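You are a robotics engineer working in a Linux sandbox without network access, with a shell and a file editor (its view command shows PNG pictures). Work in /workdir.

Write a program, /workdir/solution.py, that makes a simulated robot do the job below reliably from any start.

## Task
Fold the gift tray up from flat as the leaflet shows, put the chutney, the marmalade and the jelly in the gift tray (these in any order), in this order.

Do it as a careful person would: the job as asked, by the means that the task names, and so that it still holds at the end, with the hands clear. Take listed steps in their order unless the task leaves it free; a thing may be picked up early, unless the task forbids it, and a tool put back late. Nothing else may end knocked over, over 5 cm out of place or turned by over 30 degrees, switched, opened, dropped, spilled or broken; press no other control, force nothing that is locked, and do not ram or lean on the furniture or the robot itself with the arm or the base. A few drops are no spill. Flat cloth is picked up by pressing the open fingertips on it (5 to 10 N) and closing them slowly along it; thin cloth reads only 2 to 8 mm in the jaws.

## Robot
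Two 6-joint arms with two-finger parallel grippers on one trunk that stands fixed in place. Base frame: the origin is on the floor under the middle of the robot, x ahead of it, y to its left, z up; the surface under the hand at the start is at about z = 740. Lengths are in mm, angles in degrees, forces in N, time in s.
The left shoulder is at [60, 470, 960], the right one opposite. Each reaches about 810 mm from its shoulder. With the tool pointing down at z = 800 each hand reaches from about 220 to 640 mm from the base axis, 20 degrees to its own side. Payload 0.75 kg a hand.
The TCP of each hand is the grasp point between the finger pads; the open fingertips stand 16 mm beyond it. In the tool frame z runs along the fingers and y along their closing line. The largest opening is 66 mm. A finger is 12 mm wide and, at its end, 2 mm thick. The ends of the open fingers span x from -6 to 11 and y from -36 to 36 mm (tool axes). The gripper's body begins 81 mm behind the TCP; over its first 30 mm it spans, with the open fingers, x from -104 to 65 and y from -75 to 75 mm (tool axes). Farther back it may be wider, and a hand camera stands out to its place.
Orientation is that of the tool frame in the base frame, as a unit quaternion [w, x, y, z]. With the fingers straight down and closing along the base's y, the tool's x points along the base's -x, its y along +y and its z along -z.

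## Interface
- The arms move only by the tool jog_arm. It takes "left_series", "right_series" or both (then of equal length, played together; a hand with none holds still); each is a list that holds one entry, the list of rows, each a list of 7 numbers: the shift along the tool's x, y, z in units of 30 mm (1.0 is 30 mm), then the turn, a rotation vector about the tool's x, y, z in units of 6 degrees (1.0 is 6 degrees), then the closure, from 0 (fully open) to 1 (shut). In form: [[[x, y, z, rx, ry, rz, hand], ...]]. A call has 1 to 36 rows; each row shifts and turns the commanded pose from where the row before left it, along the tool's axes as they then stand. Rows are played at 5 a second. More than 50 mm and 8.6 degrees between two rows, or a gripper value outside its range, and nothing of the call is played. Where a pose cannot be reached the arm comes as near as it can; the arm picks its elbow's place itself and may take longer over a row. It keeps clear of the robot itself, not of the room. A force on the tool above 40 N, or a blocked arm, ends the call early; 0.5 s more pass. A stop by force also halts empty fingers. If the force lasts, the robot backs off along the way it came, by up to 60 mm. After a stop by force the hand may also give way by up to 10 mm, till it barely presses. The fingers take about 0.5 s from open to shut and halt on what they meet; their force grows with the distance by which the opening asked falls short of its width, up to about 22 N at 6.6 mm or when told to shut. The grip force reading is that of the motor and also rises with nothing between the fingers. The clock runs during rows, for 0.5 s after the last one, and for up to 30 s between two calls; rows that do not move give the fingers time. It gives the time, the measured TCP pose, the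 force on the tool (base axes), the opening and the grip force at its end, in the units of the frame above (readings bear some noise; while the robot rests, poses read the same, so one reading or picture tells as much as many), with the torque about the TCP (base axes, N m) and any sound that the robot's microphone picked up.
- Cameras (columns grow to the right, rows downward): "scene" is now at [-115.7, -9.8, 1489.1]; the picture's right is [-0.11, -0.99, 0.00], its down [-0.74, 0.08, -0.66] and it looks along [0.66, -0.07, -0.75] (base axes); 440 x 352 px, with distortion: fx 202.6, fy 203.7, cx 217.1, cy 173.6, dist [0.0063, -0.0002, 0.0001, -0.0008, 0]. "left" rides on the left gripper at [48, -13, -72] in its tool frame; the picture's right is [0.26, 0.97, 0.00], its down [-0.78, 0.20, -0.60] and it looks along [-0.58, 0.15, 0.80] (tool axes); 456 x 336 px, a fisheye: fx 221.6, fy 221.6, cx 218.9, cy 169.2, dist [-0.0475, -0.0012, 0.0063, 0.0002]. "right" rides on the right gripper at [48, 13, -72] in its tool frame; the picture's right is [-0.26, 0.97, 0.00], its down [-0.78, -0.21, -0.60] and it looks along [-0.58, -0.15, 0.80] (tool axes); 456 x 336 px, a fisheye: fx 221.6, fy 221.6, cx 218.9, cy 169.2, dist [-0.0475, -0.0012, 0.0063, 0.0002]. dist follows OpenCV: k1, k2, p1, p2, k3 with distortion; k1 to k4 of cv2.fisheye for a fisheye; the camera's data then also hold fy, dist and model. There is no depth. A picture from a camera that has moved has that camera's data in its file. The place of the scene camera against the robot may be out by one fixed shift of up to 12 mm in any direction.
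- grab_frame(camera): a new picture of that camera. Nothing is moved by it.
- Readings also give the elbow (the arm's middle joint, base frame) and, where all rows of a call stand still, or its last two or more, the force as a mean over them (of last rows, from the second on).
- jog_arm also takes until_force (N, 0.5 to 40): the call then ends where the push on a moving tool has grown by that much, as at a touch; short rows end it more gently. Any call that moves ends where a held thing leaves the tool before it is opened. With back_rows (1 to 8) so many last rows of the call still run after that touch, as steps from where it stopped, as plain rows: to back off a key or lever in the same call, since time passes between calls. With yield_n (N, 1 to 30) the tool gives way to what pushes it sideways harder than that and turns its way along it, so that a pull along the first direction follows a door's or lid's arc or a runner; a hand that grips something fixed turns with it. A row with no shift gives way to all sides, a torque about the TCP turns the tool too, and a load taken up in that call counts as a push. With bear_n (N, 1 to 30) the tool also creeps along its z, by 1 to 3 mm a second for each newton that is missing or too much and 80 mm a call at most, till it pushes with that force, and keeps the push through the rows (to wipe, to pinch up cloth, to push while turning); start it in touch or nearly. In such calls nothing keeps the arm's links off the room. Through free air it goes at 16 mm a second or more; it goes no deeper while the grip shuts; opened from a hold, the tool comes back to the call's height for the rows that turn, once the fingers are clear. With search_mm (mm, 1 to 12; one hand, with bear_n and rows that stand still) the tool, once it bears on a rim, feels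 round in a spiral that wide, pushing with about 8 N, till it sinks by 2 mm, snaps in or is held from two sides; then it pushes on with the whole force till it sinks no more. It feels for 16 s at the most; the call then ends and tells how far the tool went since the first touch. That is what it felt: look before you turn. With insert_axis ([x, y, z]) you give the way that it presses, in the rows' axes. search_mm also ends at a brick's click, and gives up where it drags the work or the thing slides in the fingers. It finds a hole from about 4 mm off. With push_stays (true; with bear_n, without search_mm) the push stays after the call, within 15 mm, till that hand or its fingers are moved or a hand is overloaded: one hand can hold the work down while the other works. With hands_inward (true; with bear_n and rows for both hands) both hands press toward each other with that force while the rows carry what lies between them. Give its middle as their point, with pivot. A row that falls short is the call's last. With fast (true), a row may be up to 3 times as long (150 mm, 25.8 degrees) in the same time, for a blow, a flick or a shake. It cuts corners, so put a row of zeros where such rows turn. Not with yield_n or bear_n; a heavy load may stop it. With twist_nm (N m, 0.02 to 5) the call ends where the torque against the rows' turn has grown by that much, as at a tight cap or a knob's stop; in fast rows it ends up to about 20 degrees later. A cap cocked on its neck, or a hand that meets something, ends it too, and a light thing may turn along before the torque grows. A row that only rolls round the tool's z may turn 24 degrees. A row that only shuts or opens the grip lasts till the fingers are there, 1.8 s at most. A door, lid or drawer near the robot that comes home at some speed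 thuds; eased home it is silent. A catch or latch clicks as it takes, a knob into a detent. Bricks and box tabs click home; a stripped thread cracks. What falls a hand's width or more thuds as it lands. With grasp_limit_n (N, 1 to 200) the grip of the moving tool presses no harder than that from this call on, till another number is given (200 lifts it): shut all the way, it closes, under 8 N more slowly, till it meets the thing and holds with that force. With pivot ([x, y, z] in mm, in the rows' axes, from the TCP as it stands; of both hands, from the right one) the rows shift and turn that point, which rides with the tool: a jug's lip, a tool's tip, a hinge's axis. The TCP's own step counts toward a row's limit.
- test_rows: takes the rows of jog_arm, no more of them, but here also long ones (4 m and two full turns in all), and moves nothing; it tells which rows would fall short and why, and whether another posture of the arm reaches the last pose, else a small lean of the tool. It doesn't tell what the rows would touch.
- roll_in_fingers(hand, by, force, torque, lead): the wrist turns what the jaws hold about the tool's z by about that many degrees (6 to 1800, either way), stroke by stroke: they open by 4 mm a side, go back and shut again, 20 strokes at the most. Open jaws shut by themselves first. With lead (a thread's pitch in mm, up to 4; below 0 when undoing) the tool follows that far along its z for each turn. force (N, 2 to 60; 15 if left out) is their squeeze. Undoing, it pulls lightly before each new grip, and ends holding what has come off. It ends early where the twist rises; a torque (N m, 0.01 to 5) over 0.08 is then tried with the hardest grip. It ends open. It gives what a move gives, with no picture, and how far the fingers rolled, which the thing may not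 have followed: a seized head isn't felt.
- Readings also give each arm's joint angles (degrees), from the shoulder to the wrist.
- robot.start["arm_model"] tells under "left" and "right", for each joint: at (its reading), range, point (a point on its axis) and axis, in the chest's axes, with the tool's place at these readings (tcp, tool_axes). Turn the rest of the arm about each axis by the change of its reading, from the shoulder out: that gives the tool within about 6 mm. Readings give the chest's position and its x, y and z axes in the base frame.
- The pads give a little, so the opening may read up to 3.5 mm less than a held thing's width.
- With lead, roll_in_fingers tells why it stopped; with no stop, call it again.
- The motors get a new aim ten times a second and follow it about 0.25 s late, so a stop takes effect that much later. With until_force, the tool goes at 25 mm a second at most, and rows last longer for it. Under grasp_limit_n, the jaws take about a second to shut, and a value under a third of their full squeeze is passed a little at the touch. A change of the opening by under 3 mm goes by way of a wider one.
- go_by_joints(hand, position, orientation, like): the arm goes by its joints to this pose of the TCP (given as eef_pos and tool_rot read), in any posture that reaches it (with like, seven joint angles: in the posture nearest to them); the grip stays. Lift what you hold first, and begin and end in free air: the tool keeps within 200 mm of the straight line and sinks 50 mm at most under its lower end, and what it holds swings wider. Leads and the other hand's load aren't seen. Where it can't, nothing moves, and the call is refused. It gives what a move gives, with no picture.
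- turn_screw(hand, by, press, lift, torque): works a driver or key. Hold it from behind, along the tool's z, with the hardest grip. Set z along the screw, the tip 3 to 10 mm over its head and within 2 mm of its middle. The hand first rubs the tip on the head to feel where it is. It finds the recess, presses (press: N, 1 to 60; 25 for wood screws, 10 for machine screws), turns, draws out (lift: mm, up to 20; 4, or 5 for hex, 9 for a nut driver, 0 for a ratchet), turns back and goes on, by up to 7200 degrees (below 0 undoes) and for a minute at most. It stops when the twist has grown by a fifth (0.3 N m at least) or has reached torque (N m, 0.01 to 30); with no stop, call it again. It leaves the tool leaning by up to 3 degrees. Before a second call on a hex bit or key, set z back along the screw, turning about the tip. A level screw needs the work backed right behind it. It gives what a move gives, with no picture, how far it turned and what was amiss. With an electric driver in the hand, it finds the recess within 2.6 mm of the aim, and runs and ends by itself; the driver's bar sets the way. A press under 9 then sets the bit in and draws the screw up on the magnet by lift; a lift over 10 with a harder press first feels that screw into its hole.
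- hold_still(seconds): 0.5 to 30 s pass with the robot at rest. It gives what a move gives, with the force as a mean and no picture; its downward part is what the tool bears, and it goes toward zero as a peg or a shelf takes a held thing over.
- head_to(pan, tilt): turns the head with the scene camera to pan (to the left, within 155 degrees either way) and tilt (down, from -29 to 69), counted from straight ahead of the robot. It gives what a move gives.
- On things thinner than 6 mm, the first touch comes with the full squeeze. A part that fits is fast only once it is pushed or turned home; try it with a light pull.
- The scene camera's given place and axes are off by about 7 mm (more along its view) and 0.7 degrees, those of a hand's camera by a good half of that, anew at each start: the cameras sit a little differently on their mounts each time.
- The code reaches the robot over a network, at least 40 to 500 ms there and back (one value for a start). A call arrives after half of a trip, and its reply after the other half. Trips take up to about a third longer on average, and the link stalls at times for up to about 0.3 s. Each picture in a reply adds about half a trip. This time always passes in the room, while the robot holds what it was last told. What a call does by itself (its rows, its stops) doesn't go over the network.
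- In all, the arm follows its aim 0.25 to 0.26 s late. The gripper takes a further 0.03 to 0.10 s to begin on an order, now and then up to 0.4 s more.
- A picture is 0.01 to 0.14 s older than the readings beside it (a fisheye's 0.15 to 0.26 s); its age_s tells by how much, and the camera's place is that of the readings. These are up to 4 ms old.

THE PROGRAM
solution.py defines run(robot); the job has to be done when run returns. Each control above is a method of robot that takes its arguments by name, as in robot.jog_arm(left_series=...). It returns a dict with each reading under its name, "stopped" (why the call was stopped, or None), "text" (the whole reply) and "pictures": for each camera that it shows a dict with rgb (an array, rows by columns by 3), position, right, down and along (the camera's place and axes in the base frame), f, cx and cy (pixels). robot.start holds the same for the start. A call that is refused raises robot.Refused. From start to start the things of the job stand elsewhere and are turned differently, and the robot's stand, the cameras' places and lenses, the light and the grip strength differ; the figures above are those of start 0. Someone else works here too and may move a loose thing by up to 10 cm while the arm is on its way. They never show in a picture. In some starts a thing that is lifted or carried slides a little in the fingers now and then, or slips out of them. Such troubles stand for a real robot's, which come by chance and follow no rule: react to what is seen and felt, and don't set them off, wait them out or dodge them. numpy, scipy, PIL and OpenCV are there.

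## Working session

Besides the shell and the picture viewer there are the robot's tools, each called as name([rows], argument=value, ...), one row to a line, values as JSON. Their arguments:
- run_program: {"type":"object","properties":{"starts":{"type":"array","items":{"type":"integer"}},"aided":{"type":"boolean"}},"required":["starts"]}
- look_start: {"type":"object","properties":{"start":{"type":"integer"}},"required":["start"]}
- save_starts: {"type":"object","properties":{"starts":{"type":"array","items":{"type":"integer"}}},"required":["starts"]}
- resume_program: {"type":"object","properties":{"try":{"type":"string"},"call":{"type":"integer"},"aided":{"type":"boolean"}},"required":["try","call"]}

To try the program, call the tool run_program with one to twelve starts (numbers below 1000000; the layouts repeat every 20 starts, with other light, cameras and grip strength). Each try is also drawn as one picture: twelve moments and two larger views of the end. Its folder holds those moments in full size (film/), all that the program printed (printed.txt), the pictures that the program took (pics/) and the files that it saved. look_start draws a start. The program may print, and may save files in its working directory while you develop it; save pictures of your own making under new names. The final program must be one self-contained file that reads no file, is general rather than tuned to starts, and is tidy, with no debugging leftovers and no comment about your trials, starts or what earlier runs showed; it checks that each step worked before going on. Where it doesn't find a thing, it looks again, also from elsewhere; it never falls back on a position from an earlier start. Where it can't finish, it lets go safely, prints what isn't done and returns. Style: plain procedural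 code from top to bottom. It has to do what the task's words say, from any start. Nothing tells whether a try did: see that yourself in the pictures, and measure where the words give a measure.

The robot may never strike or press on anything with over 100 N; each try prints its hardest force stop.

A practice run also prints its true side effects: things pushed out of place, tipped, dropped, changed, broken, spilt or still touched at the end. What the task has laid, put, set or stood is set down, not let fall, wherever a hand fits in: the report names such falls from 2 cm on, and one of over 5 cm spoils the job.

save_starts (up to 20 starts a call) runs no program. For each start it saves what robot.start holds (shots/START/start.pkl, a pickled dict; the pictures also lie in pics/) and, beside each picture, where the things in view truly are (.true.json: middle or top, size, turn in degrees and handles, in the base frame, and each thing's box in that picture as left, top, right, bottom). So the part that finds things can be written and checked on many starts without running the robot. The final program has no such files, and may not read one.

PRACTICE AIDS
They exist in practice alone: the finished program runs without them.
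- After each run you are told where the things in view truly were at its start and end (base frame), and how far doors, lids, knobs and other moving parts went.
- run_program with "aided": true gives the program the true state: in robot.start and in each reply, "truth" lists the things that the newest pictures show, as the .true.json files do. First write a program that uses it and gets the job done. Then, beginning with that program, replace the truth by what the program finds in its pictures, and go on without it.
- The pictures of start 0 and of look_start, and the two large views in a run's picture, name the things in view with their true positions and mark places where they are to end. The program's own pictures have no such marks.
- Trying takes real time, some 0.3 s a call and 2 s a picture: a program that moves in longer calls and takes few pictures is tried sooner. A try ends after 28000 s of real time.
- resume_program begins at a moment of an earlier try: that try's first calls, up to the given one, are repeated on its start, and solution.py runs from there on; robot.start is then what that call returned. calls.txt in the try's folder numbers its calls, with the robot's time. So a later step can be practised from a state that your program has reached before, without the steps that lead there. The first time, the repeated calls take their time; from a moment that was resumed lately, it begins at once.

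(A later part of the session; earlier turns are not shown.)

```bash
cd /workdir; cat mk.sh; sh mk.sh ""; cp final.py solution.py; wc final.py; python3 -c "import ast;ast.parse(open('solution.py').read())"; ls
```

```text
# sh mk.sh [STOP-prefix] [RESUME tuple]
cat src/a_kin.py src/b_move.py src/c_cam.py src/d_model.py src/e_look.py src/f_hands.py src/g_jars.py src/h_room.py src/i_fold.py src/j_main.py > final.py
cat final.py src/x_dev.py > solution.py
echo "STOP = '$1'" >> solution.py
echo "RESUME = ${2:-None}" >> solution.py
[ -n "$3" ] && cat src/$3.py >> solution.py
python3 -m py_compile solution.py
 1544 10252 74063 final.py
__pycache__
col.npy
col.py
dry.py
e.py
ed.py
ends.py
final.py
fing.py
fing2.py
geo.py
jarsnaps.pkl
jl.py
lg.sh
lib.py
ly.py
lying.pkl
mk.sh
mkstage.py
mont.py
old
ortho.py
pics
pv.py
r1.txt
r2.txt
rect.py
runs
sc.py
shots
solution.py
src
src_037
src_040
src_043
src_048
src_055
src_059
start0
sv.py
sysid.py
sysid2.py
t1.py
t10.py
t11.py
t12.py
t13.py
t14.py
t15.py
t16.py
t17.py
t18.py
t19.py
t2.py
t20.py
t21.py
t22.py
t23.py
t24.py
t25.py
t26.py
t27.py
t28.py
t29.py
t3.py
t30.py
t31.py
t32.py
t33.py
t34.py
t35.py
t36.py
t37.py
t38.py
t39.py
t4.py
t40.py
t41.py
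t42.py
t43.py
t44.py
t45.py
t46.py
t47.py
t48.py
t49.py
t5.py
t50.py
t51.py
t52.py
t53.py
t54.py
t55.py
t56.py
t57.py
t6.py
t7.py
t8.py
t9.py
top.py
top2.py
v
```

```bash
cd /workdir; sed -n 1,520p final.py
```

```text
"""Fold the gift tray up from flat and stand the chutney, the marmalade and the jelly in it.

The flat card is first slid to where both hands reach it, jars in the way being set aside. Then, as on the
leaflet, the long walls go up, the four ears go in, and each end wall is rolled over its ears till its tabs
click. Card springs back, so each crease is bent well beyond its final angle. Last, the jars are put in.
Each step is checked with a camera and tried again if it didn't work. Units: mm, degrees, N.
"""
import copy
import re
from contextlib import suppress

import cv2
import numpy as np
from scipy.spatial.transform import Rotation

# ---- Geometry of the arms

TABLE = 740.0
SIGNS = (-1, 1)
HANDS = ("left", "right")
SIDE = {"left": 1, "right": -1}
OTHER = {"left": "right", "right": "left"}
TIP = np.array([4.3, 0.0, 16.0])
UP = np.array([0.0, 0.0, 1.0])
DOWN = np.diag([-1.0, 1.0, -1.0])
UPPER_ARM = np.array([59.55, 0.0, 300.0])
FOREARM = 300.0
WRIST_TO_TIP = TIP + [0, 0, 199.75]
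GRIPPER_BODY = np.array([(x, y, -81) for x in (-104, 65) for y in (-75, 75)]) - TIP


def vec(*values):
    return np.array(values, float)


def unit(v):
    return np.asarray(v, float) / max(np.linalg.norm(v), 1e-9)


def apart(a, b):
    """Distance as seen from above."""
    return np.linalg.norm((a - b)[:2])


def on_table(point):
    return vec(point[0], point[1], TABLE)


def rot(axis, degrees):
    """Rotation about the x, y or z axis."""
    c, s = np.cos(np.radians(degrees)), np.sin(np.radians(degrees))
    if axis == "x":
        return np.array([[1, 0, 0], [0, c, -s], [0, s, c]])
    if axis == "y":
        return np.array([[c, 0, s], [0, 1, 0], [-s, 0, c]])
    return np.array([[c, -s, 0], [s, c, 0], [0, 0, 1]])


def from_rotvec(v):
    return cv2.Rodrigues(np.asarray(v, float))[0]


def to_rotvec(R):
    return Rotation.from_matrix(R).as_rotvec()


def shoulder(hand):
    return vec(60, 470 * SIDE[hand], 960)


def forward(hand, q):
    """Fingertip place, tool axes, joint points and joint axes at these joint angles."""
    R0 = rot("z", q[0])
    R2 = R0 @ rot("y", q[1] + q[2] - 90)
    R3 = R2 @ rot("x", q[3])
    R = R3 @ rot("y", q[4]) @ rot("x", q[5]) @ rot("y", 90)
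    base = shoulder(hand)
    elbow = base + R0 @ rot("y", q[1]) @ UPPER_ARM
    wrist = elbow + FOREARM * R2[:, 0]
    points = np.array([base, base, elbow, wrist, wrist, wrist])
    axes = np.array([UP, R0[:, 1], R0[:, 1], R2[:, 0], R3[:, 1], R[:, 2]])
    return wrist + R @ WRIST_TO_TIP, R, points, axes


def inverse(hand, tip, R):
    """Joint angles (elbow up) that bring the fingertips to this pose."""
    w = tip - R @ WRIST_TO_TIP - shoulder(hand)
    upper = np.linalg.norm(UPPER_ARM)
    d = min(np.linalg.norm(w), upper + FOREARM - 0.5)
    kink = np.degrees(np.arctan2(UPPER_ARM[0], UPPER_ARM[2]))
    rise = np.degrees(np.arctan2(w[2], np.hypot(w[0], w[1])))
    a = np.degrees(np.arccos((upper ** 2 + d ** 2 - FOREARM ** 2) / (2 * upper * d)))
    b = np.degrees(np.arccos((FOREARM ** 2 + d ** 2 - upper ** 2) / (2 * FOREARM * d)))
    q0 = np.degrees(np.arctan2(w[1], w[0]))
    q1 = 90 - kink - rise - a
    q2 = 90 + b - rise - q1
    M = (rot("z", q0) @ rot("y", q1 + q2 - 90)).T @ R @ rot("y", -90)
    wrist = [np.arctan2(M[1, 0], -M[2, 0]), np.arccos(np.clip(M[0, 0], -1, 1)), np.arctan2(M[0, 1], M[0, 2])]
    return np.r_[q0, q1, q2, np.degrees(wrist)]


def spare_reach(hand, tip, R):
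    return 572 - np.linalg.norm(tip - R @ WRIST_TO_TIP - shoulder(hand))


def ease(hand, tip, R):
    """How far a pose is from the end of the arm's reach (mm) and from the wrist's awkward angles (degrees)."""
    roll, pitch = inverse(hand, tip, R)[3:5]
    return min(spare_reach(hand, tip, R), pitch - 8, 105 - abs(roll))


def bearing(hand, point):
    """The direction from the shoulder to a point, in degrees."""
    x, y, _ = point - shoulder(hand)
    return np.degrees(np.arctan2(y, x))


def within_reach(hand, tip, R):
    """The same tool axes, leaning to the hand's own side as far as it takes to get there and the table allows."""
    for _ in range(30):
        leaning = rot("x", -SIDE[hand]) @ R
        if spare_reach(hand, tip, R) > 14 or (GRIPPER_BODY @ leaning[2]).min() < 8:
            break
        R = leaning
    return R


def joint_torques(hand, q, force):
    """Joint torques (N m) of a force at the fingertips."""
    tip, _, points, axes = forward(hand, q)
    return np.cross(axes, tip - points) @ force / 1000


# ---- Moving the soft arms

# Per joint: N m for a degree of give, degrees lost to friction, degrees of sag for a N m of weight.
STIFFNESS = vec(0.75, 4.6, 3.9, 1.36, 0.65, 0.18)
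FRICTION = {"left": vec(0.31, 0.68, 0.56, 0.2, 0.2, 0.36), "right": vec(0.27, 0.84, 0.58, 0.2, 0.2, 0.34)}
SAG = vec(0, 0.15, 0.2, 0.7, 0.5, 0)

# What is known so far of the things on the table, and of each arm.
world = {}
arms = {}


class Trouble(Exception):
    """A step of the job did not work."""


def note(reply):
    world["reply"] = reply
    world["clicks"] += str(reply.get("heard")).count("click")
    return reply


def reading(hand):
    """Fingertip pose as the motors read it."""
    w, x, y, z = world["reply"][hand + "_tool_rot"]
    R = Rotation.from_quat([x, y, z, w]).as_matrix()
    return np.array(world["reply"][hand + "_eef_pos"], float) + R @ TIP, R


def sag(hand, q):
    _, R, points, axes = forward(hand, q)
    links = [(0.8, 0.3 * points[1] + 0.7 * points[2], 1), (0.75, (points[2] + points[3]) / 2, 2),
             (0.85, points[3] + 90 * R[:, 2] - 12 * R[:, 0], 5)]
    return SAG * sum(mass * 0.00981 * np.cross(axes, at - points)[:, 2] * (np.arange(6) <= last)
                     for mass, at, last in links)


def take_stock(hand):
    """Make the hand's present pose its goal, and tell the robot so unless the other hand is too near for that."""
    q = inverse(hand, *reading(hand))
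    arms[hand].update(goal=true_pose(hand), q=q, way=np.zeros(6), push=np.zeros(3))
    with suppress(world["robot"].Refused):
        command(hand, forward(hand, q + sag(hand, q))[:2])


def true_pose(hand):
    tip, R = reading(hand)
    return tip + arms[hand]["shift"], arms[hand]["twist"] @ R


def correct(hand, shift, twist):
    """Take in how far the hand truly lies from where it is read."""
    arm = arms[hand]
    tip, R = arm["goal"]
    arm.update(goal=(tip + shift - arm["shift"], twist @ arm["twist"].T @ R), shift=shift, twist=twist)


def aim_for(hand, tip, R, gap, push):
    """Joint aims and opening that bring the soft arm to a pose, against its friction and sag, pushing with a force."""
    arm = arms[hand]
    q = inverse(hand, tip - arm["shift"], arm["twist"].T @ R)
    flex = 0.3 * joint_torques(hand, q, push - arm["push"]) / STIFFNESS
    arm["way"] = np.clip(arm["way"] + (q - arm["q"] + flex) / 0.05, -1, 1)
    arm.update(q=q, goal=(tip, R), gap=gap, push=push)
    return np.r_[q + sag(hand, q) + FRICTION[hand] * arm["way"] + arm["bias"] + joint_torques(hand, q, push) / STIFFNESS, gap]


def row_between(hand, pose, aim):
    (old_tip, old_R), (tip, R) = pose, forward(hand, aim)[:2]
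    shift = old_R.T @ (tip - R @ TIP - old_tip + old_R @ TIP)
    return np.r_[shift / 30, np.degrees(to_rotvec(old_R.T @ R)) / 6, np.clip(1 - aim[6] / 66, 0, 1)]


def to(tip=None, R=None, gap=None, push=None, step=30.0, rows=1):
    """One leg of a path; what is left out stays as it is."""
    return {"tip": tip, "R": R, "gap": gap, "push": push, "step": step, "rows": rows}


def waypoints(hand, legs):
    tip, R = arms[hand]["goal"]
    gap, push = arms[hand]["gap"], arms[hand]["push"]
    points = []
    for leg in legs:
        tip1, R1, gap1, push1 = [old if leg[key] is None else leg[key]
                                 for key, old in (("tip", tip), ("R", R), ("gap", gap), ("push", push))]
        turn = to_rotvec(R.T @ R1)
        n = int(np.ceil(max(leg["rows"], np.linalg.norm(tip1 - tip) / leg["step"], np.degrees(np.linalg.norm(turn)) / 5.5)))
        for t in np.arange(1, n + 1) / n:
            points.append((tip + t * (tip1 - tip), R @ from_rotvec(t * turn), gap + t * (gap1 - gap), push + t * (push1 - push)))
        tip, R, gap, push = tip1, R1, gap1, push1
    return points


def command(hand, pose):
    """Tell the robot the hand's commanded pose outright, keeping the arm's posture."""
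    tip, R = pose
    x, y, z, w = Rotation.from_matrix(R).as_quat()
    note(world["robot"].go_by_joints(hand=hand, position=(tip - R @ TIP).tolist(), orientation=[w, x, y, z],
                                     like=list(world["reply"][hand + "_joint angles"])))
    arms[hand]["command"] = pose


def move_both(paths):
    """Play a path for each hand named."""
    carrying = any(holds_jar(hand) for hand in paths)
    points = {hand: waypoints(hand, legs) for hand, legs in paths.items()}
    rows, poses = {hand: [] for hand in paths}, {hand: [] for hand in paths}
    for i in range(max(len(p) for p in points.values())):
        aims = {hand: aim_for(hand, *p[min(i, len(p) - 1)]) for hand, p in points.items()}
        steps = [row_between(hand, arms[hand]["command"], aim) for hand, aim in aims.items()]
        parts = 1 + int(max(max(np.linalg.norm(step[:3]) / 1.5, np.linalg.norm(step[3:6]) / 1.25) for step in steps))
        for hand, aim in aims.items():
            before = np.r_[inverse(hand, *arms[hand]["command"]), aim[6]]
            for between in np.linspace(before, aim, parts + 1)[1:]:
                rows[hand].append(row_between(hand, arms[hand]["command"], between).tolist())
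                arms[hand]["command"] = forward(hand, between)[:2]
                poses[hand].append(arms[hand]["command"])
    ends = {hand: arms[hand]["command"] for hand in HANDS}
    done = 0
    while done < max(len(r) for r in rows.values()):
        reply = note(world["robot"].jog_arm(**{hand + "_series": [r[done:done + 36]] for hand, r in rows.items()}))
        trouble = reply["stopped"] or ("a pose is out of reach" if "out of reach" in reply["text"] else None)
        if not trouble:
            done += 36
            continue
        for hand in HANDS:
            arms[hand]["command"] = reading(hand)
        # Card that slides out from between the fingers stops the rows too, but is no mishap.
        if carrying or "left the tool" not in trouble:
            raise Trouble(trouble)
        done += int(re.search(r"stopped in row (\d+)", reply["text"])[1])
        for hand in sorted(HANDS, key=lambda hand: hand in paths):
            command(hand, poses[hand][done - 1] if hand in paths else ends[hand])
    for hand in HANDS:
        arms[hand]["command"] = ends[hand]


def move(hand, *legs):
    move_both({hand: legs})


def jaws(hand, gap):
    arms[hand]["gap"] = gap
    note(world["robot"].jog_arm(**{hand + "_series": [[[0, 0, 0, 0, 0, 0, 1 - gap / 66]]]}))


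def width(hand):
    return world["reply"][hand + "_width"]


def holds_jar(hand):
    return arms[hand]["gap"] == 0 and 38 < width(hand) < 53


def settle(hand, within=1.0, tries=3):
    """Trim the command till the readings show the fingertips at their goal."""
    arm = arms[hand]
    for _ in range(tries):
        if np.linalg.norm(true_pose(hand)[0] - arm["goal"][0]) < within:
            return
        q = inverse(hand, *reading(hand))
        lag = inverse(hand, *arm["command"]) - q - sag(hand, q) - FRICTION[hand] * arm["way"]
        arm["bias"] = np.clip(arm["bias"] + 0.7 * (lag - arm["bias"]), -0.7, 0.7)
        arm["q"] = q
        move(hand, to(rows=2))


def rest_at(hand, tip):
    """Take the place where a contact has halted the fingertips as their goal."""
    arm = arms[hand]
    arm["goal"] = (tip, arm["goal"][1])
    arm["q"] = inverse(hand, tip - arm["shift"], arm["twist"].T @ arm["goal"][1])


# ---- Cameras

def camera_of(picture):
    axes = np.array([picture["right"], picture["down"], picture["along"]], float).T
    return np.array(picture["position"], float), Rotation.from_matrix(axes).as_matrix()


def to_pixels(picture, points):
    """Pixels of points given in the camera's axes."""
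    k = picture["dist"]
    x, y, z = np.moveaxis(points, -1, 0)
    if picture["model"] == "fisheye":
        r = np.maximum(np.hypot(x, y), 1e-9)
        t = np.minimum(np.arctan2(r, z), 1.9)
        scale = t * (1 + k[0] * t ** 2 + k[1] * t ** 4 + k[2] * t ** 6 + k[3] * t ** 8) / r
        u, v = x * scale, y * scale
    else:
        x, y = x / np.maximum(z, 1), y / np.maximum(z, 1)
        r2 = np.minimum(x * x + y * y, 6)
        scale = 1 + k[0] * r2 + k[1] * r2 ** 2 + k[4] * r2 ** 3
        u = x * scale + 2 * k[2] * x * y + k[3] * (r2 + 2 * x * x)
        v = y * scale + 2 * k[3] * x * y + k[2] * (r2 + 2 * y * y)
    return np.stack([picture["f"] * u + picture["cx"], picture["fy"] * v + picture["cy"]], -1)


def project(picture, camera, points):
    return to_pixels(picture, (np.asarray(points, float) - camera[0]) @ camera[1])


def rays(picture, pixels):
    """Unit rays of pixels, in the camera's axes."""
    K = np.array([[picture["f"], 0, picture["cx"]], [0, picture["fy"], picture["cy"]], [0, 0, 1]], float)
    undistort = cv2.fisheye.undistortPoints if picture["model"] == "fisheye" else cv2.undistortPoints
    flat = undistort(np.array(pixels, float).reshape(-1, 1, 2), K, np.array(picture["dist"], float)).reshape(-1, 2)
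    d = np.c_[flat, np.ones(len(flat))]
    return d / np.linalg.norm(d, axis=1, keepdims=True)


def sample(image, pixels):
    pixels = np.asarray(pixels, np.float32)
    flat = pixels if pixels.ndim == 3 else pixels[None]
    values = cv2.remap(image, flat[..., 0], flat[..., 1], cv2.INTER_LINEAR)
    return values if pixels.ndim == 3 else values[0]


# ---- A model of the card, and laying it on a picture

# The tray's axes: x across it, away from the robot; y along it, to the left; z up from the table.
HALF_WIDTH, HALF_LENGTH, EAR_CREASE = 59.0, 120.8, 117.3
WALL, RIM, INNER, CARD = 45.0, 6.8, 43.0, 3.0
WOOD = (0.2, -0.27)
END = ("outer", "rim", "inner")
CREASES = ([("wall", sx) for sx in SIGNS] + [("ear", sx, sy) for sx in SIGNS for sy in SIGNS]
           + [(name, sy) for sy in SIGNS for name in END])
SHAPES = {"floor": [(-59, -120.8), (59, -120.8), (59, 120.8), (-59, 120.8)],
          "wall": [(0, -117.3), (45, -117.3), (45, 117.3), (0, 117.3)],
          "ear": [(0, 3), (48, 3), (51.5, 6.5), (51.5, 26), (29, 41.5), (0, 43.5)],
          "outer": [(0, -60.5), (45, -60.5), (45, 60.5), (0, 60.5)],
          "rim": [(0, -56.7), (6.8, -56.7), (6.8, 56.7), (0, 56.7)],
          "inner": [(0, -56.7), (43, -53.5), (43, -42.5), (45.7, -40.5), (45.7, -21.5), (43, -19.5),
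                    (43, 19.5), (45.7, 21.5), (45.7, 40.5), (43, 42.5), (43, 53.5), (0, 56.7)]}
# The angles that a crease is looked for at; an end's three creases go together.
STATES = {"wall": [[a] for a in (0, 8, 16, 26, 38, 50, 62, 74, 85)],
          "outer": [[a, 0, 0] for a in (0, 10, 20, 35)] + [[50, rim, inner] for rim in (8, 30, 54) for inner in (5, 30, 55)] + [[90, 90, 90]]}


def panels(angles):
    """Origin, outward axis and axis along the crease of the floor and of each crease's panel."""
    found = {("floor",): (vec(0, 0, CARD / 2), vec(1, 0, 0), vec(0, 1, 0))}
    a = dict(zip(CREASES, np.radians(angles)))
    for sx in SIGNS:
        c, s = np.cos(a["wall", sx]), np.sin(a["wall", sx])
        origin, rise, inward = vec(sx * HALF_WIDTH, 0, CARD / 2), vec(sx * c, 0, s), vec(-sx * s, 0, c)
        found["wall", sx] = origin, rise, vec(0, 1, 0)
        for sy in SIGNS:
            out = vec(0, sy, 0) * np.cos(a["ear", sx, sy]) + inward * np.sin(a["ear", sx, sy])
            found["ear", sx, sy] = origin + vec(0, sy * EAR_CREASE, 0), out, rise
    for sy in SIGNS:
        origin, turned = vec(0, sy * HALF_LENGTH, CARD / 2), 0.0
        for name, length in (("outer", WALL), ("rim", RIM), ("inner", INNER)):
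            turned += a[name, sy]
            out = vec(0, sy * np.cos(turned), np.sin(turned))
            found[name, sy] = origin, out, vec(1, 0, 0)
            origin = origin + length * out
    return np.array([found[key] for key in [("floor",)] + CREASES])


def edge_marks(spacing, start):
    """Points along the panels' edges: panel number, place on the panel, outward normal, whether the edge is a crease."""
    marks = []
    for number, key in enumerate([("floor",)] + CREASES):
        shape = np.array(SHAPES[key[0]], float)
        for a, b in zip(shape, np.roll(shape, -1, 0)):
            n, d = max(1, int(np.linalg.norm(b - a) / spacing)), unit(b - a)
            crease = {"floor": True, "wall": d[1] < 0.5, "ear": d[1] < -0.99, "inner": d[1] < -0.99}.get(key[0], d[0] == 0)
            marks += [(number, *(a + (b - a) * (i + start) / n), d[1], -d[0], crease) for i in range(n)]
    return np.array(marks)


MARKS, RINGS = edge_marks(4.5, 0.5), edge_marks(16, 0)


def mark_points(marks, angles):
    frames = panels(angles)[marks[:, 0].astype(int)]
    return frames[:, 0] + marks[:, 1:2] * frames[:, 1] + marks[:, 2:3] * frames[:, 2], frames


def silhouette(picture, camera, angles):
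    mask = np.zeros(picture["rgb"].shape[:2], np.uint8)
    pixels = np.round(project(picture, camera, mark_points(RINGS, angles)[0]) * 8).astype(np.int32)
    for number in range(len(CREASES) + 1):
        cv2.fillPoly(mask, [pixels[RINGS[:, 0] == number]], 1, shift=3)
    return mask


def ramp(values, low, high):
    return np.clip((values - low) / (high - low), 0, 1)


def colour_layers(picture):
    """The picture's channels, its brightness, and where it shows the middle of the table, neither dark nor burnt out."""
    r, g, b = cv2.split(cv2.GaussianBlur(picture["rgb"].astype(np.float32), (0, 0), 0.8) + 3)
    light, (place, axes) = r / np.percentile(r, 88), camera_of(picture)
    sights = (rays(picture, np.indices(r.shape)[::-1].transpose(1, 2, 0)) @ axes.T).reshape(*r.shape, 3)
    ground = place + sights * (TABLE - place[2]) / np.minimum(sights[..., 2:], -0.01)
    return r, g, b, light, (light > 0.6) & (g < 250) & (np.abs(ground[..., 0] - 480) < 200) & (np.abs(ground[..., 1]) < 400)


def measure_cast(picture):
    """How much redder and bluer than it is a camera shows the table's wood."""
    r, g, b, _, plain = colour_layers(picture)
    red, blue = np.log(r / g) - WOOD[0], np.log(b / g) - WOOD[1]
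    bluer = np.percentile(np.r_[blue[plain], 0], 20)
    return np.median(np.r_[red[plain & (np.abs(blue - bluer) < 0.05) & (r < 252)], 0]), bluer


def add_colours(picture, cast):
    """Per pixel: brightness, redness and blueness against the wood, and how much it looks like card."""
    r, g, b, light, plain = colour_layers(picture)
    red, blue = np.log(r / g) - cast[0], np.log(b / g) - cast[1]
    wood = plain & (blue < -0.17)
    wood_red, wood_blue = (np.median(red[wood]), np.median(blue[wood])) if wood.sum() > 2000 else WOOD
    full = np.clip(np.median(np.r_[blue[plain & (blue > wood_blue + 0.1)] - wood_blue, 0.25]), 0.15, 0.25)
    # Card that is lit only by the wood's glow shows redder and less blue.
    pink = ramp(blue - wood_blue + 1.2 * np.maximum(red - 0.39, 0), 0, full)
    pink = np.minimum(pink, np.maximum(ramp(b, 222, 250), ramp(g, 256, 250)))
    pink *= 0.5 + 0.5 * np.maximum(ramp(red, 0.1, 0.15), ramp(r, 240, 252))
    glare = (pink > 0.25) & (g > 200) & (red < 0.5 * np.median(np.r_[red[(pink > 0.7) & (light > 0.6)], 0]) - 0.03)
    if picture["model"] == "fisheye":
        light[cv2.morphologyEx(np.uint8(glare), cv2.MORPH_OPEN, np.ones((3, 3))) > 0] = 0.35
    picture.update(light=light, shade=np.log(g + 17), tones=np.log(cv2.GaussianBlur(np.float32(picture["rgb"]), (0, 0), 0.9) + 20),
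                   red=(red - max(wood_red, 0.17)) / (4 * full), blue=(blue - wood_blue) / (4 * full), pink=np.float32(pink),
                   card=np.float32((2 * ramp(pink, 0.35, 0.75) - 1) * (cv2.erode(light, np.ones((3, 3))) > 0.4)))
    return picture


def agreement(picture, camera, angles):
    """Pixels of card that the model covers, less the other pixels that it covers."""
    return float(picture["card"][silhouette(picture, camera, angles) > 0].sum())


def search_place(picture, camera, angles, steps):
    """Slide and spin the camera over the model till they agree best."""
    best = agreement(picture, camera, angles)
    for step in steps:
        for _ in range(6):
            pivot = vec(*np.clip(camera[0][:2], -60, 60), 0)
            tries = [(camera[0] + step * vec(x, y, 0), camera[1]) for x in (-1, 0, 1) for y in (-1, 0, 1) if x or y]
            tries += [(pivot + R @ (camera[0] - pivot), R @ camera[1]) for R in (rot("z", s * step / 2.5) for s in SIGNS)]
            scores = [agreement(picture, other, angles) for other in tries]
            if max(scores) <= best:
                break
            best, camera = max(scores), tries[np.argmax(scores)]
    return camera


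def search_creases(picture, camera, angles, creases):
    """Change a crease's state where another one, with its own best camera place, agrees clearly better."""
    for key in [key for key in creases if key[0] in STATES]:
        first = CREASES.index(key)
        tries = [np.r_[angles[:first], state, angles[first + len(state):]] for state in STATES[key[0]]]
        best = max(((search_place(picture, camera, other, (8, 4, 2)), other) for other in tries), key=lambda pair: agreement(picture, *pair))
        if agreement(picture, *best) > 1.003 * agreement(picture, camera, angles):
            camera, angles = best
    return camera, angles


def measure_ear(picture, camera, angles, key):
    """An ear stands before other card, so its angle is told by the shading at its edges."""
    number = CREASES.index(key)
    marks = MARKS[(MARKS[:, 0] == number + 1) & (MARKS[:, 5] == 0) & (MARKS[:, 2] > 8)]
    edges = np.minimum(cv2.morphologyEx(picture["shade"], cv2.MORPH_GRADIENT, np.ones((5, 5))), 0.4)
    lit = np.float32(cv2.erode(cv2.dilate(picture["light"], np.ones((5, 5))), np.ones((11, 11))) > 0.33)

    def contrast(a):
        pixels = project(picture, camera, mark_points(marks, np.r_[angles[:number], a, angles[number + 1:]])[0])
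        return sample(edges * lit, pixels).sum() / (sample(lit, pixels).sum() + 3) * (1.2 if a > 70 else 1)

    return max((-36, -20, 0, 20, 45, 80, 85, 90), key=contrast)


def outline_matches(picture, camera, angles, reach):
    """Where the card's outline is seen near where the model puts it."""
    points, frames = mark_points(MARKS, angles)
    pixels = project(picture, camera, points)
    along = project(picture, camera, points + 0.5 * (MARKS[:, 3:4] * frames[:, 2] - MARKS[:, 4:5] * frames[:, 1])) - pixels
    normals = along[:, ::-1] * [1, -1] / np.maximum(np.linalg.norm(along, axis=1, keepdims=True), 1e-6)
    outward = project(picture, camera, points + 0.5 * (MARKS[:, 3:4] * frames[:, 1] + MARKS[:, 4:5] * frames[:, 2])) - pixels
    normals *= np.where(np.sum(normals * outward, 1) < 0, -1, 1)[:, None]
    across = np.cross(frames[:, 1], frames[:, 2])
    lifted = project(picture, camera, points + CARD / 2 * across) - pixels
    # A cut edge isn't pink, so there the outline is that of the face turned to the camera.
    face = np.sign(np.where(MARKS[:, 5], np.sum(lifted * normals, 1), np.sum(across * (camera[0] - points), 1)))
```

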